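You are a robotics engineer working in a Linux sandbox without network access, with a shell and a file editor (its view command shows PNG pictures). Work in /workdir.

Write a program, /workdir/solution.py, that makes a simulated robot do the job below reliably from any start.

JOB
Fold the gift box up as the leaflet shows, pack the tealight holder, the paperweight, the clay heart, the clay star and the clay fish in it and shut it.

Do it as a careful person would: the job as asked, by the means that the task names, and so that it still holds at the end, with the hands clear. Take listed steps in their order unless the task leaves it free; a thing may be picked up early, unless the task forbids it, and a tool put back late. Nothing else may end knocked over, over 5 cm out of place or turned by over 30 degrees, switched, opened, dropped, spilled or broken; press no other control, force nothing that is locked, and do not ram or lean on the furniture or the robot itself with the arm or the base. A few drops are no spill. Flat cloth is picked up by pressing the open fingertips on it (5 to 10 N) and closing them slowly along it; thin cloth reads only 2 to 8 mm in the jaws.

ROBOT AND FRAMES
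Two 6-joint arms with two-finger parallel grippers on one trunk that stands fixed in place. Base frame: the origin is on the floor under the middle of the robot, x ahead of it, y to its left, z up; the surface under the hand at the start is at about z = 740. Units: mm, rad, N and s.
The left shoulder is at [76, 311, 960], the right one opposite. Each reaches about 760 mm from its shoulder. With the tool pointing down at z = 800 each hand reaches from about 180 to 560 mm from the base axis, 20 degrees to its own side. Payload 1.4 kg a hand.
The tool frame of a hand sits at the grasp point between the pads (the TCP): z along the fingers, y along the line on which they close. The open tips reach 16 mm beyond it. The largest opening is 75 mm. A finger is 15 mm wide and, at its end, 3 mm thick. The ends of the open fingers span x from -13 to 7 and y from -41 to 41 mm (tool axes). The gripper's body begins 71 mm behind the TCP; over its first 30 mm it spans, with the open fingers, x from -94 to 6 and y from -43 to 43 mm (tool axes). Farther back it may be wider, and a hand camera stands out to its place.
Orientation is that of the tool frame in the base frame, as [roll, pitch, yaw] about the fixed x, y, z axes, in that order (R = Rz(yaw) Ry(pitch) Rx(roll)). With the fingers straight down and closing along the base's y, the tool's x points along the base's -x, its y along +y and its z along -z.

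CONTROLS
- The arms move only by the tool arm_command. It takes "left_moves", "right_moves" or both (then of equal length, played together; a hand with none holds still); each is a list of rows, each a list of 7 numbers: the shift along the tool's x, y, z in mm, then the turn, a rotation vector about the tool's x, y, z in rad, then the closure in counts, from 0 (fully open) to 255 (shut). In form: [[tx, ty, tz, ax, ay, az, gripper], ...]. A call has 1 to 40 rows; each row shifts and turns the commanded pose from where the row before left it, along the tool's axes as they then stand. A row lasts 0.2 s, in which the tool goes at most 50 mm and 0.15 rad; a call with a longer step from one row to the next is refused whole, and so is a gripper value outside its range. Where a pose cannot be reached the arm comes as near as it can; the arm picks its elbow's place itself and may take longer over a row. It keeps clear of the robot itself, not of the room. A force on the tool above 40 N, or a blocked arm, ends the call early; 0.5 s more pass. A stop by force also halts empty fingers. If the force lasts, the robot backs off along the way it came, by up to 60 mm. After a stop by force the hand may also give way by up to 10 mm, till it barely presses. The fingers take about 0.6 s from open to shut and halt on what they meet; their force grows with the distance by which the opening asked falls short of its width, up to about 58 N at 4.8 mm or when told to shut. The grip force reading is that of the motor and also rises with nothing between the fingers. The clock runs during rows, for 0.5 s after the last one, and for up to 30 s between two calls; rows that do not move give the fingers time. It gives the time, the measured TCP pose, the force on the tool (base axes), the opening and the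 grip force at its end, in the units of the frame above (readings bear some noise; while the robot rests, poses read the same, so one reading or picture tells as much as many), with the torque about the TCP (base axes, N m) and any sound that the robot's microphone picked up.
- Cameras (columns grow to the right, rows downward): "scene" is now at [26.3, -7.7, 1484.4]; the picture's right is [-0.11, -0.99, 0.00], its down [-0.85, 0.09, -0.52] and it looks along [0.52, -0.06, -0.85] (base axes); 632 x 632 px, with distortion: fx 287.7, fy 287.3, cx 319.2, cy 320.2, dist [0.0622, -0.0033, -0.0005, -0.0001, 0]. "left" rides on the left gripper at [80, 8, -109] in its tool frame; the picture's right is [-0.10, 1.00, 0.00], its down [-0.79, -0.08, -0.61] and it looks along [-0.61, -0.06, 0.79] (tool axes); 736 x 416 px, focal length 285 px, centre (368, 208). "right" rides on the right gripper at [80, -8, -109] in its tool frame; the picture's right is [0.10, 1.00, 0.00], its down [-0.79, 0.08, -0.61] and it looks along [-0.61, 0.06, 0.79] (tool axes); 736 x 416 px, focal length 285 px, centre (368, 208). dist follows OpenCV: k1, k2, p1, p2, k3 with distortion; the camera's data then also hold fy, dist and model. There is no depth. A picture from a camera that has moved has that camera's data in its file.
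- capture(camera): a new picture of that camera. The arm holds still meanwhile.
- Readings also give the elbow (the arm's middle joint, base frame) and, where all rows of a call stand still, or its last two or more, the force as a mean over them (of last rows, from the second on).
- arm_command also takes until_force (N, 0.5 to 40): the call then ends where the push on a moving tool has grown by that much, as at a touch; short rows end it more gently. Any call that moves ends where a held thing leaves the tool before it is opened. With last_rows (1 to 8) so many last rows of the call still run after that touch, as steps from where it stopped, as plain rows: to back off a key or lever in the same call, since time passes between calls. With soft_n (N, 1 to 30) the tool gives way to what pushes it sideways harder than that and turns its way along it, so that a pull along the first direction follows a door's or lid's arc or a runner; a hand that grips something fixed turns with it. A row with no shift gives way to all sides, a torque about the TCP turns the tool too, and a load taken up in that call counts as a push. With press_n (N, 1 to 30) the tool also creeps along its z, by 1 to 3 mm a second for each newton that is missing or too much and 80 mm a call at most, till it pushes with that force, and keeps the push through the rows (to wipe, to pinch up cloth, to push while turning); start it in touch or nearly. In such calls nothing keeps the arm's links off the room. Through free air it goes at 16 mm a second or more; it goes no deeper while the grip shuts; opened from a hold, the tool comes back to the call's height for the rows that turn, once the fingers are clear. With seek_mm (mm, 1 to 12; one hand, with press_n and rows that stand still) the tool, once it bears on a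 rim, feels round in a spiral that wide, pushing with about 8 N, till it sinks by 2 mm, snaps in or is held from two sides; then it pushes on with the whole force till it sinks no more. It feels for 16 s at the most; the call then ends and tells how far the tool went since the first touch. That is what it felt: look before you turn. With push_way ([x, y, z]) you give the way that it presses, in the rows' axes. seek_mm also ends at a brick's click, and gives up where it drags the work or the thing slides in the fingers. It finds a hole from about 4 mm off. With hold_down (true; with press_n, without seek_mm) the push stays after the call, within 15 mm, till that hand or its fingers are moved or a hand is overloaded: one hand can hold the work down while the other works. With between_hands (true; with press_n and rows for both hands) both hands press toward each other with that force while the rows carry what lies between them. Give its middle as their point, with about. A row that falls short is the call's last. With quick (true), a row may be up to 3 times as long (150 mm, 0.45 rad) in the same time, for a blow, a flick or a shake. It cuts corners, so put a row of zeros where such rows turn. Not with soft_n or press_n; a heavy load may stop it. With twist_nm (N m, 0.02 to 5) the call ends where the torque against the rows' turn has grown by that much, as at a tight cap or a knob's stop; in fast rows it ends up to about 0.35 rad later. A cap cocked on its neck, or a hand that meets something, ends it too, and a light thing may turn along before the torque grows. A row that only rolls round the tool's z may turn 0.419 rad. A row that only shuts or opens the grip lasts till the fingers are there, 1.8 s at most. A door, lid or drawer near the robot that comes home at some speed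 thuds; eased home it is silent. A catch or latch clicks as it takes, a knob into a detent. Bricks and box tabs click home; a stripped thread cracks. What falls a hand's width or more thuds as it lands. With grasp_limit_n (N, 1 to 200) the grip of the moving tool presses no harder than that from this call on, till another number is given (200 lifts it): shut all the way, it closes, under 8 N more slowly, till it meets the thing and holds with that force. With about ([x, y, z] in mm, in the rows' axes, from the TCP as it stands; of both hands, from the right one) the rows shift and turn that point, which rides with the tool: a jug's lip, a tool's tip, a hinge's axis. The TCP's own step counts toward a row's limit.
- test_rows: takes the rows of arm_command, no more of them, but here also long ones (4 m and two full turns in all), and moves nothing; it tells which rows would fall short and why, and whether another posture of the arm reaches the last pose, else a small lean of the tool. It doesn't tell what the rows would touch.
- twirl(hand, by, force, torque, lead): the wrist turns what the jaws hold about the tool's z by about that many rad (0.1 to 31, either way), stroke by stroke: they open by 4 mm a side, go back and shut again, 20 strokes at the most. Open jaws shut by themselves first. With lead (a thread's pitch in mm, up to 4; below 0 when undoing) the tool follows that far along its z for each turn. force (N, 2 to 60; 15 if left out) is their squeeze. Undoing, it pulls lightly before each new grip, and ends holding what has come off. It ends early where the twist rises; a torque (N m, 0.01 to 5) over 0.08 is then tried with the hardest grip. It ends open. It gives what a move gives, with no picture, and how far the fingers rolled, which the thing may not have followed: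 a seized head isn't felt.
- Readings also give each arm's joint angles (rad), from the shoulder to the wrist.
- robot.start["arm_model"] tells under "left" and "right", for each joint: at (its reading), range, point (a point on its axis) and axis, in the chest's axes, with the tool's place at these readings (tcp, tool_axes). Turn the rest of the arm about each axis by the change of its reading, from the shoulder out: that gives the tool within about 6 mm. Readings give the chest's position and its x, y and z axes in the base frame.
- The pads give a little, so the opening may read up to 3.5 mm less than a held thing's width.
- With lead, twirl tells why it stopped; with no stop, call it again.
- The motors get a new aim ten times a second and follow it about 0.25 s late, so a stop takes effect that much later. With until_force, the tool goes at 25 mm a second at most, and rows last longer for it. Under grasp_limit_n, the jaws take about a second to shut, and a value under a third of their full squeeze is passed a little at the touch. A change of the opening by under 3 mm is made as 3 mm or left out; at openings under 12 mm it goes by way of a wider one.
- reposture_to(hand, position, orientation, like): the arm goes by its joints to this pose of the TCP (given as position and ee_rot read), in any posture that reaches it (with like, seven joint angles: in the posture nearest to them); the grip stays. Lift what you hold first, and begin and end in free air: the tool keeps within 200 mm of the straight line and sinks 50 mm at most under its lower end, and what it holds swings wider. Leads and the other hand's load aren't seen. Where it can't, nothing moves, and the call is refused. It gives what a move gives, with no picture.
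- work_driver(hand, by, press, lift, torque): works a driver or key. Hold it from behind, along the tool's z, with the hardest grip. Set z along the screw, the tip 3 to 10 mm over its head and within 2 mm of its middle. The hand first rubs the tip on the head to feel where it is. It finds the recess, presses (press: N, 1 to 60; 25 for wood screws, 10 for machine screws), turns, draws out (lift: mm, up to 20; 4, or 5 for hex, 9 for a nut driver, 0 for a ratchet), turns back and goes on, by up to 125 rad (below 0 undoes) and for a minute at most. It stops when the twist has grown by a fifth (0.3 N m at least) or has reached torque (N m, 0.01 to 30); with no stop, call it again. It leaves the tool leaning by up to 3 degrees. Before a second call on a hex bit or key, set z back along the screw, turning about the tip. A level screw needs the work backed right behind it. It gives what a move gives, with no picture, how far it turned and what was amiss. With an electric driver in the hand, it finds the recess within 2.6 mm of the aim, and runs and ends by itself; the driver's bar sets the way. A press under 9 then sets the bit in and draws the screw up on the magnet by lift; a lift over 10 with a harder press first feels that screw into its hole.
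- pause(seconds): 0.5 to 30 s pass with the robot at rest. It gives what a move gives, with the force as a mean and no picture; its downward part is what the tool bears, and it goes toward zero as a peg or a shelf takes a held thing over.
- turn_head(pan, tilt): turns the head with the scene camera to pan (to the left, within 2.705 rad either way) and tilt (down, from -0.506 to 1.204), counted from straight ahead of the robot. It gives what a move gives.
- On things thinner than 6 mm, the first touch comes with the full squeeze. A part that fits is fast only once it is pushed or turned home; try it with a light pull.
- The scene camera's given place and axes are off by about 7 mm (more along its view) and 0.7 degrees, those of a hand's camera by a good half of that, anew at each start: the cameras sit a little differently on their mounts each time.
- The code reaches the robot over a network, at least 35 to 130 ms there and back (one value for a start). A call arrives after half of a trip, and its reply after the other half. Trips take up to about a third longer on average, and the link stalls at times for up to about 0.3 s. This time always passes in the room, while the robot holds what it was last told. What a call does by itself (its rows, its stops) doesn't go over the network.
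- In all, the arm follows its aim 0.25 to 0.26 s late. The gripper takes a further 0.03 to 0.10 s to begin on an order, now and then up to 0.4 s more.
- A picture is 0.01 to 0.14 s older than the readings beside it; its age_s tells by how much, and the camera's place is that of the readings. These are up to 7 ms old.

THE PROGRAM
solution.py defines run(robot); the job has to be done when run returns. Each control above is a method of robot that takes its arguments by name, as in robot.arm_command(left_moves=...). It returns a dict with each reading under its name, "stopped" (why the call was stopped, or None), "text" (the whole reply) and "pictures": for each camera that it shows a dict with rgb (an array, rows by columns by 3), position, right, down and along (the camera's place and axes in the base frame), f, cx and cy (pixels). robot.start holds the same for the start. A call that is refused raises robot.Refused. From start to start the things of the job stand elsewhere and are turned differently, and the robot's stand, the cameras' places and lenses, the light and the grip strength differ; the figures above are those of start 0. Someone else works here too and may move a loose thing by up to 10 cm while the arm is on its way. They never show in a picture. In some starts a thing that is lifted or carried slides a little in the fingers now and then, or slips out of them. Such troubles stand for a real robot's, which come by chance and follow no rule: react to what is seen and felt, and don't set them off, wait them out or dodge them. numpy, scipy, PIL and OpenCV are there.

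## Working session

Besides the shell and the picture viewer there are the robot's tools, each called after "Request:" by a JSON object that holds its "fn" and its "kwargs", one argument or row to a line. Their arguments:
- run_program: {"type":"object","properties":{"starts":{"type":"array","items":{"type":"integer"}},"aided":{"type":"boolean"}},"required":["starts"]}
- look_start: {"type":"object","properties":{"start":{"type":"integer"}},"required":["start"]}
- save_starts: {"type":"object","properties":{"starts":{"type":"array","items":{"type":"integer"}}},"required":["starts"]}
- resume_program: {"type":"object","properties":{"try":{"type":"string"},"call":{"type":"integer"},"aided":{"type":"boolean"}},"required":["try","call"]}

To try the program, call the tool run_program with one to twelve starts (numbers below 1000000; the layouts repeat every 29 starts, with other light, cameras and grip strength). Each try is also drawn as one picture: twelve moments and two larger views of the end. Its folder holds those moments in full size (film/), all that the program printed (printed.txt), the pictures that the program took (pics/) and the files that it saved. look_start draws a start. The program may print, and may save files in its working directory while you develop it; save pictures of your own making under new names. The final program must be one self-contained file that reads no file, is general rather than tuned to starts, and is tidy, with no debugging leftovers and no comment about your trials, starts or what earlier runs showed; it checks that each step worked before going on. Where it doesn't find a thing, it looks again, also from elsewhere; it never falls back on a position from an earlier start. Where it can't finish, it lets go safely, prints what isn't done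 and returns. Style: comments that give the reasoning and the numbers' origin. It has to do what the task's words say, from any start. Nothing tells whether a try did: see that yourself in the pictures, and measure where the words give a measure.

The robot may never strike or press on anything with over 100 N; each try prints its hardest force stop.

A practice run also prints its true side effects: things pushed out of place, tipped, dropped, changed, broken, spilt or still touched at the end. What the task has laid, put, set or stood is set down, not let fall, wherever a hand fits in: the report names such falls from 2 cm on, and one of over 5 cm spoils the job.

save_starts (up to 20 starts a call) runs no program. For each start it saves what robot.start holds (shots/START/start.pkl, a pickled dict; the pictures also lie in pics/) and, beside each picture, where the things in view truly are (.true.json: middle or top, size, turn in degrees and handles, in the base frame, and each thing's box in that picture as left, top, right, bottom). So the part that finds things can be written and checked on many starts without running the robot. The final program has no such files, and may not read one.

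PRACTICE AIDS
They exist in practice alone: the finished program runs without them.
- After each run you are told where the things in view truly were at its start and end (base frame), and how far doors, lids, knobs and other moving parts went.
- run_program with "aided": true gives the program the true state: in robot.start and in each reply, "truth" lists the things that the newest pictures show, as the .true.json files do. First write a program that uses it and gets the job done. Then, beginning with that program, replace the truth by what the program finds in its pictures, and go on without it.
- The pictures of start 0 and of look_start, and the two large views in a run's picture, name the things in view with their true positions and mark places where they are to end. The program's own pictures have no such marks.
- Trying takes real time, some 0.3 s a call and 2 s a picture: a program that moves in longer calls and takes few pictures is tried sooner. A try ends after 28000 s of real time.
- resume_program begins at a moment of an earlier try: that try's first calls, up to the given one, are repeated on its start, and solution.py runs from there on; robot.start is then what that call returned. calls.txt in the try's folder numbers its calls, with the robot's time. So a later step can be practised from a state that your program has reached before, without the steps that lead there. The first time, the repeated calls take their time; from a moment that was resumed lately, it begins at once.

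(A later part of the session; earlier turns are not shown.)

```bash
cd /workdir; cat src/4pack.py src/6lid.py
```

```text
# ------------------------------------------------------------------ the items

# Places on the box's floor. They keep within 79 mm of the middle across, for the lid's wings,
# and leave a lane at the front for the finger that holds the box down.
SLOTS = {"clay fish": (0, -33), "tealight holder": (-51, -42), "paperweight": (50, -42),
         "clay heart": (-50, 30), "clay star": (50, 30)}
GRIP = 20.0          # N; the items weigh about 1 N


def width_of(item, facing, aside=0):
    """The ends (mm from its middle) of what the pads meet of an item when the tool's x has that azimuth."""
    along, across = (item.footprint @ about("z", facing)[:2, :2]).T
    across = across[np.abs(along - np.clip(aside, along.min(), along.max())) < 9]
    return across.min() - 1, across.max() + 1


def fits(x, y, spare=0):
    """Whether points on the box's floor leave room for the lid's wings and for the back ears; and for the flap,
    which comes down at y = 75, though the pictures show the star's tips up to 7 mm short."""
    return np.abs(x).max() < 85 - spare and -78 + spare < y.min() and y.max() < 67 - spare


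def item_balls(item):
    return as_balls(item.middle + np.c_[item.footprint[::9], np.full(len(item.footprint[::9]), 13)], 3)


class Packer(Station):
    def obstacles(self, name=None):
        return np.vstack([self.card_balls(),
                          *(item_balls(item) for other, item in self.items.items() if other != name)])

    def grasps(self, name, arms):
        """Plans to take an item, best first. The jaws hold surest where it is narrowest; the hand leans,
        about the line on which they close, only to reach far."""
        item, plans, obstacles = self.items[name], [], self.obstacles(name)
        ends = {facing: width_of(item, facing) for facing in range(0, 360, 12)}
        narrowest = min(b - a for a, b in ends.values())
        for arm in arms:
            for facing, (a, b) in ends.items():
                for lean in (0, -15, 18, 35, 48) if b - a < min(64, narrowest + 14) else ():
                    axes = about("z", facing) @ stance(0, lean)
                    # The fingers reach 5 mm past the item's middle and keep 3 mm off what it lies on.
                    middle = item.middle + about("z", facing) @ [0, (a + b) / 2, 8.5 + abs(lean) / 16]
                    grasp = Aim(frame(axes, middle - axes @ [0, 0, TIP_Z - 5]), min(OPEN, b - a + 18))
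                    joints, miss = arm.solve(grasp.pose)
                    if miss < .5:
                        balls = arm.balls(joints, grasp.opening)
                        margin = min(self.margin(arm, [grasp, raised(grasp, 50)]), apart(balls, obstacles) + 10)
                        dislike = .8 * max(0, b - a - narrowest - 2) + .2 * abs(lean) + abs(joints[5])
                        plans.append(Plan(margin, min(margin, 18) - dislike, arm, (grasp, b - a)))
        return sorted((plan for plan in plans if plan.margin > 3), key=lambda plan: -plan.score)

    def placing(self, name, plan, place):
        """The best Aim that sets a held item down at a place, turned about the upright; or None."""
        item, arm, (grasp, width), obstacles = self.items[name], plan.arm, plan.parts, self.obstacles(name)
        roll, card, options = arm.solve(grasp.pose)[0][5], self.card_balls(), []
        for degrees in range(0, 360, 10):
            motion = frame(about("z", degrees), place) @ frame(origin=-item.middle)
            aim, body = Aim(motion @ grasp.pose, min(OPEN, width + 9)), item_balls(item)
            body[:, :3] = carry(motion, body[:, :3])
            x, y, _ = carry(inv(self.box), body[:, :3]).T
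            # The fish has to lie along the box, as it is longer than its slot is wide.
            askew = name == "clay fish" and np.ptp(x) > 38
            if apart(body, obstacles) < -3 or self.on_floor(place) and (askew or not fits(x, y, 3)):
                continue
            joints, miss = arm.solve(aim.pose)
            # An item may be brushed, but a back ear that is pushed out would block the back wall.
            hand = arm.balls(joints, aim.opening)
            margin = miss < .5 and min(self.margin(arm, [aim, raised(aim, 60)]),
                                       apart(hand, obstacles) + 8, apart(hand, card))
            if margin > 3:
                options.append((min(margin, 14) - abs(joints[5] - roll) - (name == "clay fish") * np.ptp(x) / 3,
                                degrees, aim))
        return max(options)[2] if options else None

    def slots(self, name):
        """Places in the box: the item's own and, should that be taken, the free ones next to it."""
        others = self.obstacles(name)
        spots = sorted(product(range(-54, 55, 6), range(-42, 37, 6)),
                       key=lambda spot: norm(np.subtract(spot, SLOTS[name])))
        places = [carry(self.box, [*spot, CARD]) for spot in [SLOTS[name]] + spots]
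        reach = 13 if name == "clay fish" else np.sqrt(ITEMS[name][1] / np.pi)
        places = [place for place in places if apart(as_balls([place + 13 * UP], reach), others) > -1]
        return places[:1] + places[4:40:7]

    def free_places(self, name, arm, outline):
        """The best place on the table in easy reach, off the outline and off the other things."""
        others = np.array([item.middle for other, item in self.items.items() if other != name] + [np.zeros(3)])
        places = [np.array([x, y * arm.side, TABLE]) for x in range(270, 560, 15) for y in range(200, 580, 15)]
        places = [place for place in places if self.table.inside(place) > 50 and cdist([place], others).min() > 80
                  and self.table.off_leaflet(as_balls([place], 0)) > 100
                  and cv2.pointPolygonTest(outline, tuple(place[:2]), True) < -75]
        return sorted(places, key=lambda place: norm(place[:2] - [380, 380 * arm.side])
                      + .3 * norm(place - self.items[name].middle))[:1]

    def plan_move(self, name, plans, outline, boxed):
        """One of the grasps and where it leads: into the box if that is asked and can be done, else to a free place."""
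        good = [plan for plan in plans[:12] if plan.score > plans[0].score - 8]
        options = list(product(self.slots(name), good)) if boxed else []
        options += [(place, plan) for plan in plans[:14:2] for place in self.free_places(name, plan.arm, outline)]
        for place, plan in options:
            aim = self.placing(name, plan, place)
            if aim:
                return plan, aim
        raise Trouble(f"there is no way to move the {name}")

    def rake_plans(self, name, past, aside):
        """Plans to hook an item by its far upper edge, `past` that edge and `aside` of its middle.
        A shut hand on its side can lean farther than an open one, and so reaches farther."""
        item, obstacles = self.items[name], self.obstacles(name)
        arm = self.left if item.middle[1] > 0 else self.right
        outward = np.degrees(np.arctan2(*(item.middle - arm.points[0])[1::-1]))
        for swing, facing, lean in product((0, -20, 20), (90, 270), (50, 56, 62, 66)):
            way = about("z", outward + swing)
            back, edge = -way[:, 0], -width_of(item, outward + swing + 90, aside)[0]
            hook = item.middle + way @ [edge + past, aside, ITEMS[name][0] - 6]
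            # The hand rears up as it pulls; its body would otherwise rub on the table and make it hop.
            aims = [Aim(frame(way @ stance(facing, reared - lean), hook + far * back) @ frame(origin=-TIP), 0)
                    for far, reared in ((0, 0), (30, 9), (60, 16), (95, 22))]
            pull = [pushing(aims[0], -1.5 * UP)] + [pushing(aim, 2 * back - 1.5 * UP) for aim in aims[1:]]
            plan = self.rate(arm, [[raised(aims[0], 40), aims[0]], pull], lean / 5 + abs(swing) / 5)
            # An arm that is all but stretched sways, so every other try keeps the elbow more bent.
            if plan.margin > (6 if self.tries[name] % 2 else 2):
                room = apart(as_balls([item.middle + 13 * UP + far * back for far in (40, 60, 85)], 25), obstacles)
                yield plan._replace(score=plan.score + min(0, room, apart(self.swept(arm, aims), obstacles)))

    def rake(self, name):
        """Draws an item nearer that is too far away to be grasped. At the very end of the reach, a corner will do;
        from so far the pictures show an item some mm too large."""
        for past, asides in product((15, 9, 4, 0, -4), ((0,), (-10, 10), (-18, 18))):
            plans = [plan for aside in asides for plan in self.rake_plans(name, past, aside)]
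            if plans:
                break
        else:
            raise Trouble(f"the {name} is out of reach")
        _, _, arm, (near, pull) = max(plans, key=lambda plan: plan.score)
        log("  rake", name, self.items[name].middle, past, asides, carry(near[1].pose, TIP), near[0].pose[:3, 2])  # DEV
        self.travel(arm, near[0])
        # The stretched arm is slow to arrive.
        self.move(arm, near[:1] * 8 + near[1:] * 5, 7)
        note(self, "hooked", arm, near[1])  # DEV
        self.move(arm, pull, 5)
        note(self, "raked", arm, pull[-1])  # DEV
        self.let_go(arm)

    def shift(self, name, outline, boxed=False):
        """Takes an item into the box, or off the outline. The hand's camera checks it from just above."""
        plans = self.grasps(name, self.arms.values())
        self.tries[name] += 1
        self.fallen.discard(name)
        # A far item is drawn nearer if its grasp has little room, or has not worked twice.
        far = min(norm((self.items[name].middle - arm.points[0])[:2]) for arm in self.arms.values()) > 580
        if far and (not plans or plans[0].margin < 8 or self.tries[name] % 3 == 0):
            return self.rake(name)
        plan, place = self.plan_move(name, plans, outline, boxed)
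        arm = plan.arm
        for attempt in range(5):
            hover = raised(plan.parts[0], 45)._replace(opening=OPEN)
            self.travel(arm, hover)
            before = self.items[name].middle
            item = self.find(self.view(arm), name, before)
            if item is None:
                raise Trouble(f"the {name} is no longer where it was")
            self.items[name] = item
            plan, place = self.plan_move(name, self.grasps(name, [arm]), outline, boxed)
            log("  item", name, arm.name, item.middle, (item.middle - before), round(len(item.footprint) * 2.25 / ITEMS[name][1], 2), round(plan.parts[1]), round(plan.margin), plan.parts[0].pose[:3, 2], true_item(self, name))  # DEV
            way = inv(hover.pose) @ raised(plan.parts[0], 45).pose
            if norm(way[:3, 3]) < 15 and norm(turn_of(way)) < .5 or attempt > 1 and norm(item.middle - before) < 4:
                break
        grasp, width = plan.parts
        self.travel(arm, raised(grasp, 45))
        self.move(arm, [raised(grasp, 22), grasp], 9)
        self.play({arm: [grasp._replace(opening=0)] * 5}, grasp_limit_n=GRIP)
        log("  held", arm.gap, arm.squeeze, arm.miss(grasp))  # DEV
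        # The fingers may sink into the star's notches, which are 31 mm apart.
        if not (27 if name == "clay star" else width - 14) < arm.gap < min(width + 14, grasp.opening - 2):
            self.move(arm, [grasp] * 4 + [raised(grasp, 45)], 12)
            raise Trouble(f"the jaws did not get the {name}")
        try:
            self.move(arm, raised(grasp, 30)._replace(opening=0), 10, carrying=True)
            for _ in range(3):
                self.bring(arm, place)
                if not (boxed and self.box_moved()):
                    break
                self.travel(arm, Aim(self.rest(arm), 0), loaded=True)
                self.parked.add(arm)
                self.look()
                self.items[name] = item
                place = self.plan_move(name, [plan], self.outline(self.box), boxed)[1]
            self.set_down(arm, name, place)
        except Trouble:
            # Empty jaws take a second to shut. An item that is still held goes back to where it was.
            self.play({arm: [Aim(arm.aim, arm.opening)] * 7})
            if arm.gap < 10:
                self.fallen.add(name)
            elif arm.opening == 0:
                self.bring(arm, grasp)
                self.set_down(arm, name, grasp)
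            raise

    def bring(self, arm, place):
        self.travel(arm, raised(place, 62 if self.on_floor(place.pose[:3, 3]) else 30)._replace(opening=0), loaded=True)
        if arm.gap < 10:
            raise Trouble("the item has slipped out of the jaws")

    def set_down(self, arm, name, place):
        """A light push makes sure that the item stands before the jaws open. A hand that ends too high
        has come down on a neighbour, and tries again where there is more room."""
        obstacles, ways = self.obstacles(name), [3.5 * about("z", degrees)[:, 0] for degrees in range(0, 360, 30)]
        for retries in (3, 2, 1, 0):
            down = pushing(place._replace(opening=0), -2 * UP)
            self.move(arm, [raised(down, 24), down], 8, carrying=True)
            log("  down", arm.gap, arm.miss(place))  # DEV
            if arm.miss(place)[2] > -9 or not retries:
                break
            balls = np.vstack([self.swept(arm, [place]), as_balls([carry(place.pose, TIP)], arm.gap / 2)])
            way = max(ways, key=lambda way: apart(balls + [*way, 0], obstacles))
            place = Aim(frame(origin=way) @ place.pose, place.opening)
        place = place._replace(opening=min(OPEN, arm.gap + 11))
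        self.move(arm, [place] * 5 + [raised(place, 25), raised(place, 60)], 12)

    def search(self, name):
        """Looks for an item that the scene camera does not show, with the hands' cameras."""
        for arm in (self.right, self.left):
            for x, y in ((330, 440), (450, 420), (480, 200), (330, 180), (400, 0)):
                aim = Aim(frame(stance(180, -15), [x, y * arm.side, TABLE + 170]), OPEN)
                if self.margin(arm, [aim]) > 3:
                    self.travel(arm, aim)
                    item = self.find(self.view(arm), name)
                    if item:
                        self.items[name] = item
                        return
            self.park(arm)
        raise Trouble(f"the {name} is not in sight")

    def outline(self, *poses):
        """The part of the table that the blank covers at these poses."""
        return cv2.convexHull(np.vstack([carry(pose, rims(self.angles))[:, :2] for pose in poses]).astype(np.float32))

    def clear_table(self, *poses):
        """Moves the items away that lie within a finger's room of the blank at these poses."""
        for _ in range(9):
            outline = self.outline(self.box, *poses)
            near = [name for name, item in self.items.items()
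                    if cv2.pointPolygonTest(outline, tuple(item.middle[:2]), True) > -52
                    and not self.on_floor(item.middle)]
            if not near:
                return
            self.attempt(lambda: self.shift(near[0], outline))
        raise Trouble("the items could not be got out of the way")

    def attempt(self, action, guesses=({},)):
        """Does something and looks at what came of it."""
        self.safely(action)
        self.safely(self.park)
        self.regain()
        self.look(guesses)

    def packed(self, name):
        """An item that has fallen into the box may lie askew, so it is taken up and set down anew."""
        return name in set(self.items) - self.fallen \
            and fits(*carry(inv(self.box), item_balls(self.items[name])[:, :3]).T[:2])

    def pack(self, name):
        def action():
            if name not in self.items:
                self.search(name)
            if not self.packed(name):
                self.shift(name, self.outline(self.box), boxed=True)

        for _ in range(11):
            if self.packed(name):
                return
            self.attempt(action)
        # One that lies a little near a wall and cannot be taken again is left for the lid to nudge.
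        if not (name in self.items and self.on_floor(self.items[name].middle)):
            raise Trouble(f"the {name} is not in the box")

    def check_packing(self):
        """Packing one item may have shoved another against a wall, or out at the open back."""
        for name in ITEMS:
            if name in self.items:
                self.pack(name)


# -------------------------------------------------------------------- the lid

class Job(Folder):
    def touch(self, axes, place, force=(0, 0, 0), opening=0.0):
        """The Aim that has the point between the fingertips at a place."""
        return pushing(Aim(self.box @ frame(axes, place - axes @ TIP), opening), self.box[:3, :3] @ force)

    def lid_push(self, first, last):
        """Aims that come from behind and push the lid on; the angles are those of back wall and lid together."""
        axes, lid = stance(180, -15, -40), min(self.angles["lid"], first)

        def aim(total, off=0):
            back = min(total - lid, 90)
            if total < 58:
                # The lid still overhangs, so its end rides on the finger's side.
                point, _, inward = underside("lid", LID, back=back, lid=total - back)
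                point, reach = point + 24 * axes[:, 2] - 6 * axes[:, 1], LID
            else:
                # The fingertip moves toward the crease to leave the lid's end to the other hand.
                reach = np.interp(total, [95, 125], [140, 100])
                point, _, inward = underside("lid", reach, back=back, lid=total - back)
                point = point - 1.5 * inward
            return self.touch(axes, point - off * FRONT, (off == 0) * MOMENT / reach * inward)

        totals = np.linspace(first, last, int((last - first) / 9) + 2)
        return [aim(first, 60), aim(first, 25)], [aim(total) for total in totals]

    def wall_hold(self):
        """The left hand's Aims above and on the front wall's top, where it holds the box down clear of the items."""
        axes, top = stance(180, 0, 45), np.array([0, 80.5, 54])
        return [self.touch(axes, top + 12 * UP), self.touch(axes, top, -14 * UP)]

    def back_plans(self):
        """The jaws take the flap flat and hoist the lid by it; then the fingertips can push from behind."""
        def aim(back, flap, opening, off=0):
            point, onward, inward = underside("flap", 20, back=back, flap=flap)
            axes = about("x", 90 - back - max(flap, 60)) @ stance(180, -25)
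            return self.touch(axes, point + CARD / 2 * inward + off * onward, opening=opening)

        rest = self.angles["flap"]
        take = [aim(0, rest, 50, 45), aim(0, rest, 50), aim(0, rest, 25)] + [aim(0, 60, 0)] * 4
        hoist = [aim(back, 60, 0) for back in np.linspace(6, 50, 8)]
        drop = [aim(24, 60, 0), aim(24, 60, 50), aim(24, 60, 50), aim(24, 60, 50, 45)]
        near, push = self.lid_push(max(17, self.angles["back"] + self.angles["lid"]), 108)
        leave = [Aim(aim.pose, 0) for aim in sum(self.lid_push(55, 108), [])[::-1]]
        plan = self.rate(self.right, [near] * int(self.angles["back"] > 12) + [take, hoist, drop, near, push, leave])
        # Once the lid is up, the box cannot be slid any more; so there has to be room to shut it, too.
        yield plan._replace(margin=min(plan.margin, self.rate(self.right, self.lid_push(108, 140)).margin,
                                       self.choose(self.tuck_plans)[0]))

    def raise_back(self, _):
        arm, holder, (*_, take, hoist, drop, near, push, leave) = self.begin(self.back_plans)
        above, hold = self.wall_hold()
        self.travel(holder, above)
        self.press(holder, hold)
        if self.angles["back"] <= 12:
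            self.move(arm, take[1:], 12, grasp_limit_n=30)
            self.move(arm, hoist, 12)
            self.wait(3)
            self.move(arm, drop, 14)
            self.angles.update(back=14, lid=4)
            self.travel(arm, near[0])
        self.move(arm, near[1:], 14)
        self.move(arm, push, 10)
        self.wait(3)
        note(self, "pushed", arm, push[-1])  # DEV
        self.move(arm, leave, 20)
        self.angles.update(back=42, lid=6)
        self.let_go(holder)

    def straddle(self, lean, lid, flap, off=0.0):
        """The Aim that has one fingertip on the flap, with the push that both creases take, and the
        other just over the lid, so that the lid cannot slip up and away. The first fingertip starts
        near the flap's edge, for it slides toward the crease as the flap bends; its pad gives by 2 mm."""
        reach = np.interp(flap, [55, 90], [35, 27])
        upper, _, down = underside("lid", LID - 20, back=90, lid=lid)
        lower, onward, inward = underside("flap", reach, back=90, lid=lid, flap=flap)
        upper, lower = upper - np.interp(flap, [50, 90], [9, 4]) * down, lower + 2 * inward
        axes = stance(180, 0, np.degrees(np.arctan2(upper[2] - lower[2], lower[1] - upper[1]))) @ about("y", lean)
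        push = MOMENT / reach * np.clip((flap - 45) / 70, 0, 1)
        drag = (.7 * MOMENT - push * (reach + LID * np.cos(np.radians(flap)))) / (LID * np.sin(np.radians(flap)))
        return self.put(axes, lower - off * axes[:, 2], norm(lower - upper),
                        FRONT, (off == 0) * (push * inward + drag * onward))

    def tuck_plans(self):
        """The left hand's part in shutting the lid. The flap's edge comes level with the front wall when the lid
        is at 74 degrees, and clears it when bent by 97. It is bent a little farther only, to keep the spring
        that holds the lid shut."""
        flap, bend = np.clip(self.angles["flap"], 40, 70), 106
        # High up, the hand reaches far only with its wrist leaning toward the robot.
        for lean in (0, -12, -24):
            hold, hover = self.wall_hold(), self.straddle(lean, 49, flap, 25)
            rise = [self.touch(stance(180, 0, 45), [0, 125, 74]),
                    self.touch(stance(180, lean, 25), [0, 140, 174], opening=hover.opening), hover]
            meet = [self.straddle(lean, 49, flap), self.straddle(lean, 57, flap + 8)]
            tuck = [self.straddle(lean, lid, angle) for lid, angle in (
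                (61, max(64, flap + 14)), (63, 79), (65, 90), (67, bend - 3),
                (70, bend), (73, bend), (76, bend), (79, bend - 2))]

            def flush(lid, lean_y):
                """The hand turns about its fingertip on the lid until the other one clears the front wall."""
                point = underside("lid", LID - 20, back=90, lid=lid)[0]
                return self.put(stance(180, 0, lean_y) @ about("y", lean), point, tuck[-1].opening, -FRONT, -3 * UP)

            home = [flush(*row) for row in ((80, 45), (80, 20), (81, -8), (86, -8), (90, -8))]
            yield self.rate(self.left, [hold, rise[:2], rise[2:], meet, tuck, home], abs(lean) / 3)

    def shut_lid(self):
        """The right hand pushes the lid over while the left holds the front wall. The left then takes the lid
        over by its flap, and the right backs the box up while the flap is bent in behind the front wall."""
        left, right = self.left, self.right
        hold, rise, hover, meet, tuck, home = self.choose(self.tuck_plans)[1][0].parts
        near, push = self.lid_push(max(50, self.angles["back"] + self.angles["lid"]), 140)
        self.travel_together({left: hold[0], right: near[0]})
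        self.check_box()
        self.press(left, hold[1])
        self.move(right, near[1:], 14)
        self.move(right, push, 10)
        note(self, "pushed", right, push[-1])  # DEV
        self.move(left, [raised(hold[1], 5)] + rise + hover, 16)
        self.move(left, meet, 7)
        note(self, "met", left, meet[-1])  # DEV
        planned, behind, wall = self.box, stance(180, -15, -40), np.array([0, -90, 47.])
        backing = self.touch(behind, wall)
        way = [self.touch(behind, np.array(place)) for place in ([0, -60, 135.], [0, -115, 90.], wall - 25 * FRONT)]
        self.move(right, way + [pushing(backing, 1.5 * self.box[:3, 1])], 14)

        def backed(aim, step):
            """The right hand meets the left one's push, and tells where the box has got to."""
            push = max(1, -aim.push[:3] @ self.box[:3, 1])
            self.play({left: self.track(left, aim, step),
                       right: self.track(right, pushing(backing, push * self.box[:3, 1]), step)})
            self.box = self.box @ frame(origin=(carry(inv(self.box) @ right.pose, TIP)[1] - wall[1]) * FRONT)

        def followed(aim, inward=0):
            return aim._replace(pose=self.box @ frame(origin=-inward * FRONT) @ inv(planned) @ aim.pose)

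        extra, inward = np.zeros(3), 0
        for aim in tuck:
            while True:
                backed(pushing(followed(aim, inward), extra), 4)
                extra = np.clip(left.make_up(extra, followed(aim, inward), 20, np.diag([0, 1, 1])),
                                [0, -6, -2], [0, 3, 2])
                note(self, "tuck", left, followed(aim, inward), extra)  # DEV
                if left.miss(aim)[2] > -5:
                    break
                # The hand does not sink: the flap's edge stands on the front wall, and is pushed on until it drops in.
                inward += 1.5
                if inward > 15:
                    raise Trouble("the flap does not go in")
        backed(followed(home[0]), 6)
        note(self, "home", left, followed(home[0]))  # DEV
        self.move(left, [followed(aim) for aim in home[1:-1]], 5)
        note(self, "home", left, followed(home[-2]))  # DEV
        self.press_home(followed(home[-1]))
        self.move(right, self.touch(behind, wall + [0, -25, 20]), 10)
        self.let_go(left)

    def press_home(self, flush):
        """The wings and the flap rub, so the push grows until the lid is level with the walls."""
        for force in (0, 2, 4, 6, 8, 11):
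            self.move(self.left, [pushing(flush, -force * UP)] * 3, 5)
            note(self, "home", self.left, flush)  # DEV
            if self.left.miss(flush)[2] > -1:
                break
        self.wait(3)
        self.angles.update(back=88, lid=92, flap=88)

    def press_lid(self):
        flush = self.choose(self.tuck_plans)[1][0].parts[-1][-1]
        self.travel(self.left, raised(flush, 60))
        self.check_box()
        self.move(self.left, Aim(flush.pose), 6)
        self.press_home(flush)
        self.let_go(self.left)

    def shut(self):
        def total():
            return self.angles["back"] + self.angles["lid"]

        def action(_):
            if total() > 160:
                self.press_lid()
            elif self.angles["lid"] < 40:
                self.shut_lid()
            else:
                raise Trouble("the lid has sprung open")

        def level(_):
            return self.angles["back"] > 80 and total() > 177.5 and self.misfit < .015

        stages = ((0, 0), (14, 4), (28, 5), (40, 7), (6, 32), (48, 20),
                  (48, 34), (48, 52), (70, 55), (85, 65), (88, 78))
        ajar = [{"back": back, "lid": lid, "flap": flap} for back, lid in stages for flap in (20, 55)]
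        self.achieve("fold the back wall up", lambda _: self.angles["back"] > 25, self.raise_back, ajar[:12])
        self.achieve("shut the lid", level, action, ajar[6:] + [{"back": 88, "lid": 92, "flap": 88}])

    def steps(self):
        """The leaflet's steps in their order. Its last two bring the lid over the box and shut it,
        so the items go in before them."""
        steps = [("find the blank", self.survey)]
        steps += [(f"find the {arm.name} arm's errors", partial(self.calibrate, arm)) for arm in self.arms.values()]
        steps += [("look at the blank", self.look), ("slide the blank into reach", self.centre)]
        steps += [(f"fold the {name} up", partial(self.fold_up, name, 150, 76)) for name in ("near side", "far side")]
        steps += [(f"fold the {side} {end} ear in", partial(self.fold_ear, f"{side} {end} ear"))
                  for end in ("front", "back") for side in ("near", "far")]
        steps += [("roll the front wall", self.fold_front)]
        # The wings lean in, so that they find their way; the flap stays springy, so that it holds the lid shut.
        steps += [(f"fold the {name} up", partial(self.fold_up, name, angle, enough))
                  for name, angle, enough in (("far wing", 158, 88), ("near wing", 158, 86), ("flap", 95, 35))]
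        steps += [(f"pack the {name}", partial(self.pack, name)) for name in ITEMS]
        return steps + [("check the packing", self.check_packing), ("shut the box", self.shut)]
```

```bash
cd /workdir; cat src/2see.py
```

```text
# ------------------------------------------------------------------ the box

# Box frame: origin under the middle of the floor, y toward the double front wall,
# x toward the far side. All sizes are measured on the flat blank.
CARD = 2.7
SIDE_X, SIDE_EDGE, EAR_Y, EAR_END = 96.5, 147.6, 83.3, 142.5
WALL_Y, TOP_Y, INNER_Y, INNER_EDGE = 86.7, 137.7, 144.5, 192.8
LID_END, FLAP_EDGE, WING_X, WING_EDGE = -300.8, -344.2, 92.3, 135.1

HALF_OUTLINE = [
    [(0, INNER_EDGE), (38, INNER_EDGE)], [(40, 195.8), (69, 195.8)], [(71, INNER_EDGE), (91, INNER_EDGE), (93.8, 145)],
    [(99, EAR_END), (135.6, EAR_END), (145.7, 122.4), (145.7, 84)], [(SIDE_EDGE, 83), (SIDE_EDGE, -83)],
    [(145.7, -84), (145.7, -122.4), (135.6, -EAR_END), (104, -EAR_END)],
    [(109.9, -152), (124, -170), (WING_EDGE, -191.6), (WING_EDGE, -278), (92.7, -294.9)],
    [(87.3, -302), (75.7, FLAP_EDGE), (0, FLAP_EDGE)], [(36, 77.1), (73, 77.1), (73, 81.5), (36, 81.5), (36, 77.1)]]


def blank_outline():
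    """Points every 4 mm along the flat blank's outline and slots, with their outward normals."""
    points, normals = [], []
    for line in HALF_OUTLINE:
        for a, b in zip(np.array(line[:-1], float), np.array(line[1:], float)):
            length = norm(b - a)
            along, count = (b - a) / length, int((length - 3) // 4)
            for i in range(count):
                x, y = a + along * (2 + (i + .5) / count * (length - 4))
                points += [(x, y, CARD), (-x, y, CARD)]
                normals += [(-along[1], along[0], 0), (along[1], along[0], 0)]
    return np.array(points), np.array(normals)


OUTLINE, OUTWARD = blank_outline()

# A panel: what it hangs on, the middle of its crease, the way it extends when flat, and its corners.
Panel = namedtuple("Panel", "parent hinge out corners")


def panel_table():
    def strip(parent, y, half, end, end_half):
        return Panel(parent, (0, y), (0, np.sign(y)), [(-half, y), (half, y), (end_half, end), (-end_half, end)])

    panels = {"front": strip("floor", WALL_Y, 96, TOP_Y, 96), "top": strip("front", TOP_Y, 96, INNER_Y, 94),
              "inner": strip("top", INNER_Y, 93.8, INNER_EDGE, 91), "back": strip("floor", -WALL_Y, 96, -TOP_Y, 96),
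              "lid": strip("back", -TOP_Y, WING_X, LID_END, WING_X),
              "flap": strip("lid", LID_END, 87.3, FLAP_EDGE, 75.7)}
    for name, sx in (("far", 1), ("near", -1)):
        panels[name + " side"] = Panel("floor", (sx * SIDE_X, 0), (sx, 0), np.array(
            [(SIDE_X, -EAR_Y), (SIDE_EDGE, -EAR_Y), (SIDE_EDGE, EAR_Y), (SIDE_X, EAR_Y)]) * [sx, 1])
        panels[name + " wing"] = Panel("lid", (sx * WING_X, -235), (sx, 0), np.array(
            [(WING_X, -142), (109.9, -152), (124, -170), (WING_EDGE, -191.6), (WING_EDGE, -278),
             (WING_X, -295)]) * [sx, 1])
        for end, sy in (("front", 1), ("back", -1)):
            panels[f"{name} {end} ear"] = Panel(name + " side", (sx * 122, sy * EAR_Y), (0, sy), np.array(
                [(99, EAR_Y), (145.7, EAR_Y), (145.7, 122.4), (135.6, EAR_END), (99, EAR_END)]) * [sx, sy])
    panels["floor"] = Panel(None, (0, 0), (0, 0),
                            [(-SIDE_X, -WALL_Y), (SIDE_X, -WALL_Y), (SIDE_X, WALL_Y), (-SIDE_X, WALL_Y)])
    return {name: Panel(parent, np.r_[hinge, CARD / 2], np.r_[out, 0.], np.c_[corners, np.full(len(corners), CARD / 2)])
            for name, (parent, hinge, out, corners) in panels.items()}


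PANELS = panel_table()


def panel_pose(name, angles):
    """What the folds (degrees, by panel) do to a panel's points, in the box frame."""
    parent, hinge, out, _ = PANELS[name]
    if parent is None:
        return np.eye(4)
    axes = turn(np.radians(angles[name]) * np.cross(out, UP))
    return panel_pose(parent, angles) @ frame(axes, hinge - axes @ hinge)


def length_of(name):
    panel = PANELS[name]
    return ((panel.corners - panel.hinge) @ panel.out).max()


def underside(name, reach, along=0.0, **angles):
    """A point on a panel's outer face, `reach` from its crease and `along` it; the way that the panel
    extends; and the way into it. Panels that are not named lie flat."""
    panel, pose = PANELS[name], panel_pose(name, {**dict.fromkeys(PANELS, 0), **angles})
    point = panel.hinge * [1, 1, 0] + reach * panel.out + along * np.abs(np.cross(panel.out, UP))
    return carry(pose, point), pose[:3, :3] @ panel.out, pose[:3, 2]


def rims(angles):
    """Points every 12 mm along the rims of all panels."""
    corners = [carry(panel_pose(name, angles), panel.corners) for name, panel in PANELS.items()]
    return np.vstack([np.linspace(a, b, int(norm(b - a) / 12) + 2)
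                      for c in corners for a, b in zip(c, np.roll(c, 1, 0))])


# ----------------------------------------------------------------- pictures

# A tint is the logarithms of red and of blue over green. Light and camera shift all tints by up to 0.15,
# so they are counted from the table's, which is CAST on average.
CAST = np.array([-.145, .123])
TINTS = {"table": (0, 0), "card": (.3, -.44), "clay fish": (-.2, .19), "tealight holder": (.16, -.17),
         "paperweight": (-.19, -.43), "clay heart": (.82, -.35), "clay star": (.27, -.83)}


class View:
    """A picture, its lens, the pose of its camera (columns: right, down, along) and the table's tint in it."""

    def __init__(self, picture, camera=None, cast=CAST):
        self.picture = picture
        axes = np.column_stack([picture[key] for key in ("right", "down", "along")])
        self.camera = frame(turn(turn_of(axes)), picture["position"]) if camera is None else camera
        self.rgb = cv2.GaussianBlur(picture["rgb"].astype(np.float32), (0, 0), .7)
        red, blue = cv2.split(self.rgb[..., ::2] * np.exp(CAST - cast).astype(np.float32))
        # With the cast taken out, brown card is warm and the blue table cold.
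        self.warmth = (red - blue) / (red + blue + 60)
        self.brown = red - .6 * blue
        green = self.rgb[..., 1]
        self.tint = np.log((self.rgb[..., ::2] + 6) / (green[..., None] + 6))
        nearest = norm((self.tint - cast)[..., None, :] - np.array(list(TINTS.values())), axis=-1).argmin(-1)
        self.shows = {name: nearest == i for i, name in enumerate(TINTS)}
        # The black hands have the tint of the white holder.
        self.shows["tealight holder"] &= green > .6 * np.median(green[self.warmth <= max(-.06, self.warmth.min())])
        self.card, self.table = self.shows["card"], self.shows["table"]

    def pixels(self, points, camera=None):
        camera, lens = self.camera if camera is None else camera, self.picture
        d = (points - camera[:3, 3]) @ camera[:3, :3]
        depth = np.maximum(d[..., 2], 1)
        x, y = d[..., 0] / depth, d[..., 1] / depth
        if "dist" in lens:
            k1, k2, p1, p2, k3 = lens["dist"]
            r = np.minimum(x * x + y * y, 4)
            grow = 1 + r * (k1 + r * (k2 + r * k3))
            x, y = (x * grow + 2 * p1 * x * y + p2 * (r + 2 * x * x),
                    y * grow + 2 * p2 * x * y + p1 * (r + 2 * y * y))
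        return np.stack([lens["f"] * x + lens["cx"], lens.get("fy", lens["f"]) * y + lens["cy"]], -1) - .5

    def normals(self, points, along, outward, camera=None):
        """Pixels of edge points and the edges' outward normals in the picture."""
        at = self.pixels(points, camera)
        tangent = self.pixels(points + along, camera) - at
        normal = unit(np.c_[tangent[:, 1], -tangent[:, 0]] + 1e-9)
        side = np.sum(normal * (self.pixels(points + outward, camera) - at), 1)
        return at, normal * np.where(side < 0, -1, 1)[:, None]


def sample(image, pixels):
    """The image at these pixels (rows by columns by 2); NaN outside it."""
    pixels = np.clip(pixels, -9, 9999).astype(np.float32)
    return cv2.remap(image, pixels[..., 0], pixels[..., 1], cv2.INTER_LINEAR, borderValue=(np.nan,) * 3)


def peak(values, index):
    """The fraction of a step by which each row's true peak lies beside index."""
    rows = np.arange(len(index))
    a, b, c = values[rows, index - 1], values[rows, index], values[rows, index + 1]
    return np.clip(.5 * (a - c) / np.minimum(a - 2 * b + c, -1e-6), -1, 1)


def outline_edges(view, camera, reach):
    """Where card meets table within reach (pixels) of the outline, for a camera pose in the box frame."""
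    at, normal = view.normals(OUTLINE, np.cross([0, 0, 1], OUTWARD), OUTWARD, camera)
    steps = np.arange(-reach - 3, reach + 3.1, .5)
    line = at[:, None] + normal[:, None] * steps[:, None]
    warmth, brown = sample(view.warmth, line), sample(view.brown, line)
    inside, outside = warmth[:, :-12], np.minimum(warmth[:, 12:], warmth[:, 9:-3])
    slope, steps = np.nan_to_num(brown[:, 4:-8] - brown[:, 8:-4]), steps[6:-6]
    score = slope * (inside > .03) * (outside < 0) * (inside - outside > .13) * (1 - .3 * np.abs(steps) / reach)
    best = np.clip(score.argmax(1), 1, len(steps) - 2)
    return at + normal * (steps[best] + .5 * peak(slope, best))[:, None], normal, score.max(1) > 6


def fit_outline(view, camera, reaches):
    """The camera's pose in the box frame from the flat blank's outline.
    Returns it with its 6 x 6 weight, the number of edge points that agree and their scatter."""
    scale = np.array([30, 30, 30, .1, .1, .1])
    for reach in reaches:
        edges, normal, found = outline_edges(view, camera, reach)
        if found.sum() < 30:
            return camera, None, 0, 9.0
        fit = least_squares(lambda x: np.r_[np.sum((view.pixels(OUTLINE[found], camera @ small(x)) - edges[found])
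                                                   * normal[found], 1), x / scale],
                            np.zeros(6), loss="cauchy", f_scale=max(.5, reach / 6), x_scale=scale, max_nfev=15)
        camera = camera @ small(fit.x)
    good = fit.fun[:-6][np.abs(fit.fun[:-6]) < 1.2]
    return camera, fit.jac.T @ fit.jac, len(good), float(np.sqrt(np.mean(good ** 2))) if len(good) else 9.0


def search_outline(view, camera, degrees):
    """The camera's pose in the box frame when it may be turned by that many degrees from the one given."""
    inside, outside = (np.nan_to_num(cv2.GaussianBlur(m.astype(np.float32), (0, 0), 3))
                       for m in (view.warmth > .06, view.warmth < -.06))
    grid = np.radians(np.arange(-degrees, degrees + .1, 1.5))
    tries = [camera @ frame(turn([a, b, c])) for a in grid for b in grid for c in grid[::2]]
    a, b = (np.array([view.pixels(OUTLINE[::3] + d * OUTWARD[::3], c) for c in tries]) for d in (-7, 7))
    score = np.nan_to_num(sample(inside, a) * sample(outside, b)).sum(1)
    fits = [fit_outline(view, tries[i], (20, 12, 6, 3, 3)) for i in np.argsort(-score)[:12:3]]
    return max(fits, key=lambda fit: fit[2] / (fit[3] + .15))


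def table_tints(view, camera):
    """The table's tints just outside the flat blank, for a camera pose in the box frame."""
    at = view.pixels(OUTLINE + 12 * OUTWARD, camera)[:, None]
    return sample(view.tint, at)[sample(view.warmth, at) < -.02]


def table_map(view, image, xs, ys, z=TABLE):
    """The image laid onto the level z: rows along xs, columns along ys."""
    x, y = np.meshgrid(xs, ys, indexing="ij")
    return sample(image, view.pixels(np.stack([x, y, np.full_like(x, z)], -1)))


def balanced(picture):
    """A view of the flat blank whose cast is not known yet. It is the one that explains most of the
    surface before the robot as table and as card."""
    view = View(picture)
    tints = table_map(view, view.tint, np.arange(250, 650, 8), np.arange(-400, 400, 8)).reshape(-1, 2)
    casts = CAST + list(product(np.arange(-.2, .21, .01), repeat=2))
    table, card = (np.sum(cdist(casts + TINTS[name], tints) < .05, 1) for name in ("table", "card"))
    return View(picture, cast=casts[((table + 1) * (card + 1)).argmax()])


def find_blank(view):
    """The flat blank's pose by the scene camera's given pose, and that camera's true pose beside it."""
    cell = 4.0
    xs, ys = np.arange(-200, 1200, cell), np.arange(-800, 900, cell)
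    warmth = np.nan_to_num(table_map(view, view.warmth, xs, ys))
    level = np.clip(warmth / .08, -1, 1).astype(np.float32)
    best, half = (-np.inf,), 100
    for yaw in np.radians(np.arange(-180, 180, 3)):
        pattern = np.zeros((2 * half + 1,) * 2, np.float32)
        for offset, value in ((-20, 1), (-7, 1), (7, -1), (20, -1)):
            cells = np.round((OUTLINE + offset * OUTWARD) @ turn([0, 0, yaw]).T / cell).astype(int) + half
            np.add.at(pattern, (cells[:, 0], cells[:, 1]), value)
        _, score, _, (column, row) = cv2.minMaxLoc(cv2.matchTemplate(level, pattern, cv2.TM_CCORR))
        best = max(best, (score, xs[row + half], ys[column + half], yaw))
    camera, _, count, scatter = fit_outline(view, inv(on_table(*best[1:])) @ view.camera, (8, 5, 3, 3))
    if count < 200 or scatter > .5:
        return None
    seen = view.camera @ inv(camera)
    box = on_table(seen[0, 3], seen[1, 3], yaw_of(seen))
    return box, box @ camera


def finger_outline(gap):
    """Points and directions along both fingertips' outlines, as a hand camera sees them."""
    corners = np.array([(TIP_FRONT, 6.0, -3.5), (TIP_FRONT, TIP_THICK, TIP_Z), (TIP_FRONT, 0, TIP_Z),
                        (TIP_BACK, 0, TIP_Z + .2), (-27.7, 0, -13.4)]) + [0, gap / 2, 0]
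    shares = (np.linspace(.05, .9, 14), np.linspace(.3, .7, 5), np.linspace(.2, .8, 6), np.linspace(.1, .8, 12))
    points = np.vstack([a + np.outer(s, b - a) for a, b, s in zip(corners, corners[1:], shares)])
    along = np.vstack([np.tile(unit(b - a), (len(s), 1)) for a, b, s in zip(corners, corners[1:], shares)])
    return np.vstack([points, points * [1, -1, 1]]), np.vstack([along, along * [-1, 1, -1]])


def finger_edges(views, mount, gap):
    """The fingertips' outlines. They stand still in a hand's pictures, so the median shows them best."""
    grey = np.log(np.median([view.picture["rgb"].mean(2) for view in views], 0) + 10).astype(np.float32)
    points, along = finger_outline(gap)
    at = views[0].pixels(points, mount)
    tangent = views[0].pixels(points + along, mount) - at
    normal = unit(np.c_[-tangent[:, 1], tangent[:, 0]])
    shifts = np.stack(np.meshgrid(*[np.arange(-24, 25.)] * 2), -1).reshape(-1, 1, 2)
    steps = np.arange(-3.5, 3.6, .25)
    for finger in np.split(np.arange(len(points)), 2):
        here, out = at[finger], 1.5 * normal[finger]
        contrast = np.minimum(sample(grey, here + shifts + out) - sample(grey, here + shifts - out), .7)
        here = here + shifts[np.nan_to_num(contrast).sum(1).argmax()]
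        light = np.exp(sample(grey, here[:, None] + normal[finger][:, None] * steps[:, None]))
        rise = light[:, 4:] - light[:, :-4]
        weight = np.maximum(rise - .5 * rise.max(1, keepdims=True), 0) + 1e-9
        at[finger] = here + normal[finger] * (weight @ steps[2:-2] / weight.sum(1))[:, None]
    return points, at, normal


class Sighting:
    """One true pose of a hand camera, with the readings at that moment."""

    def __init__(self, arm, camera, weight):
        self.joints, self.torque = arm.joints, arm.gravity(arm.joints)
        self.rounding = inv(arm.chain(arm.joints)[0]) @ arm.reading
        self.camera = camera
        # Edge points err by 0.5 px as they share their errors; the joints' play adds 0.4 mm and 0.1 degrees.
        spread = inv(weight) * .5 ** 2 + np.diag(np.square([.4] * 3 + [.0018] * 3))
        self.whiten = inv(np.linalg.cholesky(spread))

    def miss(self, arm, fix):
        way = inv(self.camera) @ arm.true_pose(self.joints, fix, self.torque) @ self.rounding \
            @ arm.given_mount @ small(fix[12:18])
        return self.whiten @ np.r_[way[:3, 3], turn_of(way)]


def fit_arm(arm, sightings, view=None, fingers=None):
    """Fits the arm's corrections; returns each sighting's miss in standard deviations."""
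    def misses(x):
        fix = arm.USUAL + x * arm.SPREAD
        parts = [s.miss(arm, fix) for s in sightings]
        if fingers is not None:
            points, edges, normal = fingers
            parts.append(np.sum((view.pixels(points, arm.given_mount @ small(fix[12:18])) - edges) * normal, 1) / .8)
        # Soft bounds keep one bad picture from spoiling the fit.
        r = np.concatenate(parts)
        return np.r_[r / (1 + (r / 4) ** 2) ** .25, x]

    fit = least_squares(misses, (arm.fix - arm.USUAL) / arm.SPREAD, max_nfev=20, ftol=1e-4)
    arm.fix = arm.USUAL + fit.x * arm.SPREAD
    arm.aim = arm.true_pose(arm.aim_joints)
    return np.array([np.sqrt(np.mean(s.miss(arm, arm.fix) ** 2)) for s in sightings])


class Table:
    """The table top and the leaflet that stands on it, from a scene picture of the flat blank."""

    XS, YS = np.arange(100, 1100, 3.0), np.arange(-900, 900, 3.0)

    def __init__(self, view, box):
        def mapped(mask):
            return (table_map(view, mask.astype(np.float32), self.XS, self.YS) > .5).astype(np.uint8)

        blue = cv2.morphologyEx(mapped(view.table), cv2.MORPH_OPEN, np.ones((5, 5)))
        blank = np.zeros_like(blue)
        cv2.fillConvexPoly(blank, cv2.convexHull(self.cells(carry(box, OUTLINE + 6 * OUTWARD)).astype(np.int32)), 1)
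        parts = cv2.connectedComponents(blue | blank)[1]
        own = (parts == parts[blank > 0][0]) & (blue > 0)
        self.rim = cv2.convexHull(cv2.findNonZero(own.astype(np.uint8)))
        top = cv2.fillConvexPoly(np.zeros_like(blue), self.rim, 1)
        # What hides the table beyond the blank's middle, and is wider than an item, is the leaflet.
        coloured = sum(view.shows[name] for name in ITEMS if name != "tealight holder")
        items = mapped(cv2.dilate(coloured.astype(np.uint8), np.ones((3, 3))))
        hidden = top & ~(blue | blank | items) & (self.XS > box[0, 3])[:, None]
        hidden = cv2.morphologyEx(hidden, cv2.MORPH_OPEN, np.ones((1, 30)))
        covered = cv2.dilate(cv2.morphologyEx(top & ~blue & ~blank, cv2.MORPH_OPEN, np.ones((25, 60))), np.ones((9, 9)))
        hidden &= covered
        # Only before the bare table is card sure to be card:
        # the table's wooden edge and the leaflet's drawings are brown, too.
        rows, columns = np.nonzero(cv2.erode(top, np.ones((3, 3))) & ~covered)
        at = view.pixels(np.c_[self.XS[rows], self.YS[columns], np.full(len(rows), TABLE)])
        backdrop = np.zeros(view.table.shape, np.uint8)
        backdrop[tuple(np.clip(np.round(at[:, ::-1]).astype(int), 0, np.subtract(backdrop.shape, 1)).T)] = 1
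        self.backdrop = cv2.morphologyEx(backdrop, cv2.MORPH_CLOSE, np.ones((3, 3))) > 0
        # The grey floor serves as well, where the box overhangs the table's edge; the robot's shelf hides both.
        brown = cv2.dilate((view.card | self.backdrop).astype(np.uint8), np.ones((5, 5))) > 0
        shelf = view.pixels(np.array([(SHELF_X, y, SHELF_Z) for y in range(450, -451, -150)]))
        rows, columns = np.indices(brown.shape)
        self.floor = ~brown & (rows > view.pixels(box[:3, 3])[1]) & (rows < np.interp(columns, *shelf.T))
        self.bare = view
        self.leaflet, self.half_width = on_table(2000, 0, 0), 0
        xs, ys = self.XS[hidden.argmax(0)][hidden.any(0)], self.YS[hidden.any(0)]
        if len(ys) > 50:
            # Its foot is the straight line that most of the hidden part's near border follows.
            lines = [np.polyfit(ys[[i, i + 40]], xs[[i, i + 40]], 1) for i in range(0, len(ys) - 40, 3)]
            foot = max((np.abs(np.polyval(line, ys) - xs) < 5 + 50 * min(0, .3 - abs(line[0])) for line in lines),
                       key=np.sum)
            line, middle = np.polyfit(ys[foot], xs[foot], 1), (ys[foot][0] + ys[foot][-1]) / 2
            self.leaflet = on_table(np.polyval(line, middle), middle, -np.arctan(line[0]))
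            # It is an A3 sheet; what is not seen of its width may be on either side.
            self.half_width = max(np.ptp(ys[foot]) / 2, 425 - np.ptp(ys[foot]) / 2)

    def cells(self, points):
        return (np.asarray(points, float)[..., 1::-1] - [self.YS[0], self.XS[0]]) / 3

    def inside(self, point):
        """How many mm a point lies within the table's edge."""
        return 3 * cv2.pointPolygonTest(self.rim, tuple(self.cells(point)), True)

    def off_leaflet(self, balls):
        """By how many mm balls stay before or beside the leaflet, which leans back by 30 degrees."""
        x, y, z = carry(inv(self.leaflet), balls[:, :3]).T
        return (np.maximum(.46 * z - .89 * x, np.abs(y) - self.half_width) - balls[:, 3]).min()


# The items' heights (mm) and areas (square mm), in the order of packing.
ITEMS = {"clay fish": (16, 1400), "tealight holder": (19, 2370), "paperweight": (18, 1880),
         "clay heart": (16, 1430), "clay star": (16, 1200)}
Item = namedtuple("Item", "middle footprint")


def find_item(view, name, allowed, level=TABLE):
    """An item's middle and footprint (points around that middle), or None. `allowed` tells where it can be.
    A picture shows an item's flanks too; its footprint is what its outline covers both low and high."""
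    height, area = ITEMS[name]
    mask = cv2.morphologyEx(view.shows[name].astype(np.uint8), cv2.MORPH_OPEN, np.ones((3, 3)))
    mask = cv2.morphologyEx(mask, cv2.MORPH_CLOSE, np.ones((3, 3)))
    cv2.drawContours(mask, cv2.findContours(mask, cv2.RETR_EXTERNAL, cv2.CHAIN_APPROX_SIMPLE)[0], -1, 1, -1)
    xs, ys = np.arange(120, 950, 1.5), np.arange(-750, 750, 1.5)
    low, high = (table_map(view, mask.astype(np.float32), xs, ys, level + share * height) > .5 for share in (.15, .85))
    count, parts, stats, middles = cv2.connectedComponentsWithStats((low & high).astype(np.uint8))
    ring = np.array([42 * about("z", degrees)[:, 0] for degrees in range(0, 360, 10)])
    found, ground = [], (view.table | view.card).astype(np.float32)
    for i in range(1, count):
        middle = np.array([xs[0] + 1.5 * middles[i, 1], ys[0] + 1.5 * middles[i, 0], level])
        size = stats[i, 4] * 1.5 ** 2 / area
        # A gleam on the robot may have an item's colour, but no table or card around it.
        if .35 < size < 1.6 and max(stats[i, 2:4]) * 1.5 < 85 and allowed(middle) \
                and np.nan_to_num(sample(ground, view.pixels(middle + ring)[None])).mean() > .25:
            rows, columns = np.nonzero(parts == i)
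            found.append((abs(np.log(size)), i, Item(middle, np.c_[xs[rows], ys[columns]] - middle[:2])))
    return min(found)[2] if found else None


class Tracker:
    """Finds the box's pose and folds by drawing it and comparing the drawing with a picture.
    The comparison is on brownness: none on the table, much on lying card, less on standing card."""

    FINE = 3         # the drawing's pixels to one of the picture

    def __init__(self, view, box, table):
        self.view, self.backdrop = view, table.backdrop
        near = view.pixels(carry(box, [(x, y, z) for x in (-200, 200) for y in (-400, 250) for z in (0, 110)]))
        self.corner = np.maximum(near.min(0).astype(int), 0)
        window = np.s_[self.corner[1]:int(near[:, 1].max()), self.corner[0]:int(near[:, 0].max())]
        card, blue, floor = view.card[window], view.table[window], table.floor[window]

        def scaled(image, bare):
            behind = np.where(floor, bare[window], np.median(image[window][blue]))
            return (image[window] - behind) / np.maximum(np.percentile(image[window][card], 70) - behind, .01)

        self.seen = .6 * scaled(view.brown, table.bare.brown) + .4 * scaled(view.warmth, table.bare.warmth)
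        # The robot, the items and the room say nothing about the box; the blurred rim of the card does.
        # The fish's blurred rim has the table's colour.
        fish = cv2.dilate(cv2.erode(view.shows["clay fish"][window].astype(np.uint8), np.ones((3, 3))),
                          np.ones((11, 11)))
        unchanged = floor & (np.abs(view.rgb - table.bare.rgb)[window].max(2) < 25)
        either = cv2.morphologyEx((card | blue | unchanged).astype(np.uint8), cv2.MORPH_CLOSE, np.ones((5, 5)))
        self.known = (either > fish) & (table.backdrop[window] | floor)
        self.fine = cv2.resize(self.seen, None, fx=self.FINE, fy=self.FINE)

    @staticmethod
    def solids(angles):
        return [carry(panel_pose(name, angles), np.vstack([panel.corners + side * CARD / 2 * UP for side in (-1, 1)]))
                for name, panel in PANELS.items()]

    def paint(self, box, angles):
        """A picture of panel numbers, and how bright each panel is likely to be."""
        labels, solids = np.zeros(self.fine.shape, np.uint8), [carry(box, solid) for solid in self.solids(angles)]
        eye, shades = self.view.camera[:3, 3], np.zeros(len(solids) + 1)
        # Seen from above, the higher panel hides the lower, and of two walls the nearer hides the farther.
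        middles = np.array([solid.mean(0) for solid in solids])
        for i in np.argsort(middles[:, 2] - .04 * norm((middles - eye)[:, :2], axis=1)):
            at = (self.view.pixels(solids[i]) - self.corner + .5) * self.FINE - .5
            cv2.fillConvexPoly(labels, cv2.convexHull(np.round(at * 16).astype(np.int32)), int(i) + 1, shift=4)
            normal = unit(solids[i][len(solids[i]) // 2] - solids[i][0])
            inner = np.sign(normal @ (eye - solids[i][0]))
            # An outer face that is turned to the robot gets no light from other card, and is the darkest.
            shades[i + 1] = .6 + .4 * np.clip(normal[2] * inner, -.3, 1) - .15 * (inner < 0 and normal[0] > .7)
        return labels, shades

    def shrink(self, drawing):
        return cv2.resize(drawing.astype(np.float32), self.seen.shape[::-1], interpolation=cv2.INTER_AREA)

    def locate(self, box, angles):
        """The pose, within 160 mm and 36 degrees of the one given, at which the box's outline matches best."""
        half, steps = 110, 4.0 * np.arange(-150, 151)
        xs, ys = box[0, 3] + steps, box[1, 3] + steps
        contrast = (self.view.card.astype(np.float32) - self.view.table) * self.backdrop
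        level = np.nan_to_num(table_map(self.view, contrast, xs, ys))
        shape, (column, row) = np.zeros(self.view.card.shape, np.float32), self.corner
        height, width = self.seen.shape
        shape[row:row + height, column:column + width] = self.shrink(self.paint(box, angles)[0] > 0)
        shape = np.nan_to_num(table_map(self.view, shape, xs[40:-40], ys[40:-40]))
        pattern, best = shape - cv2.GaussianBlur(shape, (0, 0), 4), (-np.inf,)
        for degrees in np.arange(-36, 37, 1.5):
            turned = cv2.warpAffine(pattern, cv2.getRotationMatrix2D((half, half), degrees, 1), pattern.shape)
            _, score, _, (column, row) = cv2.minMaxLoc(cv2.matchTemplate(level, turned, cv2.TM_CCORR))
            best = max(best, (score, xs[row + half], ys[column + half], yaw_of(box) + np.radians(degrees)))
        return on_table(*best[1:])

    def misses(self, box, angles, shades=None):
        """The drawing less the picture. Unless given, the panels' shades are drawn toward those seen."""
        labels, likely = self.paint(box, angles)
        if shades is None:
            on = (labels > 0) & np.kron(self.known, np.ones((self.FINE,) * 2, bool))
            count, total = (np.bincount(labels[on], w, len(likely)) for w in (None, self.fine[on]))
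            shades = np.clip((total + 300 * likely) / (count + 300), likely - .2, likely + .2) * (likely > 0)
        drawing = self.shrink(shades.astype(np.float32)[labels])
        return (cv2.GaussianBlur(drawing, (0, 0), .95) - self.seen)[self.known], shades

    def cost(self, state):
        return np.log1p((self.misses(*state)[0] / .25) ** 2).sum()

    def misfit(self, box, angles):
        """The share of the picture on and around the box that contradicts the drawing."""
        around = cv2.dilate(self.shrink(self.paint(box, angles)[0] > 0), np.ones((9, 9)))[self.known] > .5
        return np.sum(np.abs(self.misses(box, angles)[0][around]) > .55) / (around.sum() + 200)

    def refine(self, box, angles, loose):
        """Fits the pose, and the angles of the loose panels, by Gauss-Newton steps."""
        def moved(x):
            return box @ frame(turn([0, 0, x[2] / 200]), [x[0], x[1], 0]), \
                {**angles, **{name: angles[name] + 1.5 * d for name, d in zip(loose, x[3:])}}

        for _ in range(4):
            miss, shades = self.misses(box, angles)
            slope = np.array([self.misses(*moved(x), shades)[0] - self.misses(*moved(-x), shades)[0]
                              for x in np.eye(3 + len(loose))]) / 2
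            weighted = slope / (1 + (miss / .25) ** 2)
            step = np.linalg.solve(weighted @ slope.T + .01 * np.eye(len(slope)), -weighted @ miss)
            box, angles = moved(np.clip(step, -4, 4))
        return box, angles

    def fit(self, box, angles, guesses):
        """The pose and the folds that suit the picture best, whether the box has stayed or moved.
        Each guess gives the angles of some panels; the first and the last differ most."""
        folds = [{**angles, **guess} for guess in guesses]

        def settled(box):
            return self.refine(*min(((box, fold) for fold in folds), key=self.cost), list(guesses[0]))

        best = settled(box)
        for stride in (len(folds) - 1 or 1, 2):
            moved = min(((self.locate(box, fold), fold) for fold in [best[1]] + folds[::stride]), key=self.cost)
            best = min(best, settled(self.refine(*moved, [])[0]), key=self.cost)
            if self.misfit(*best) < .012:
                break
        return best
```

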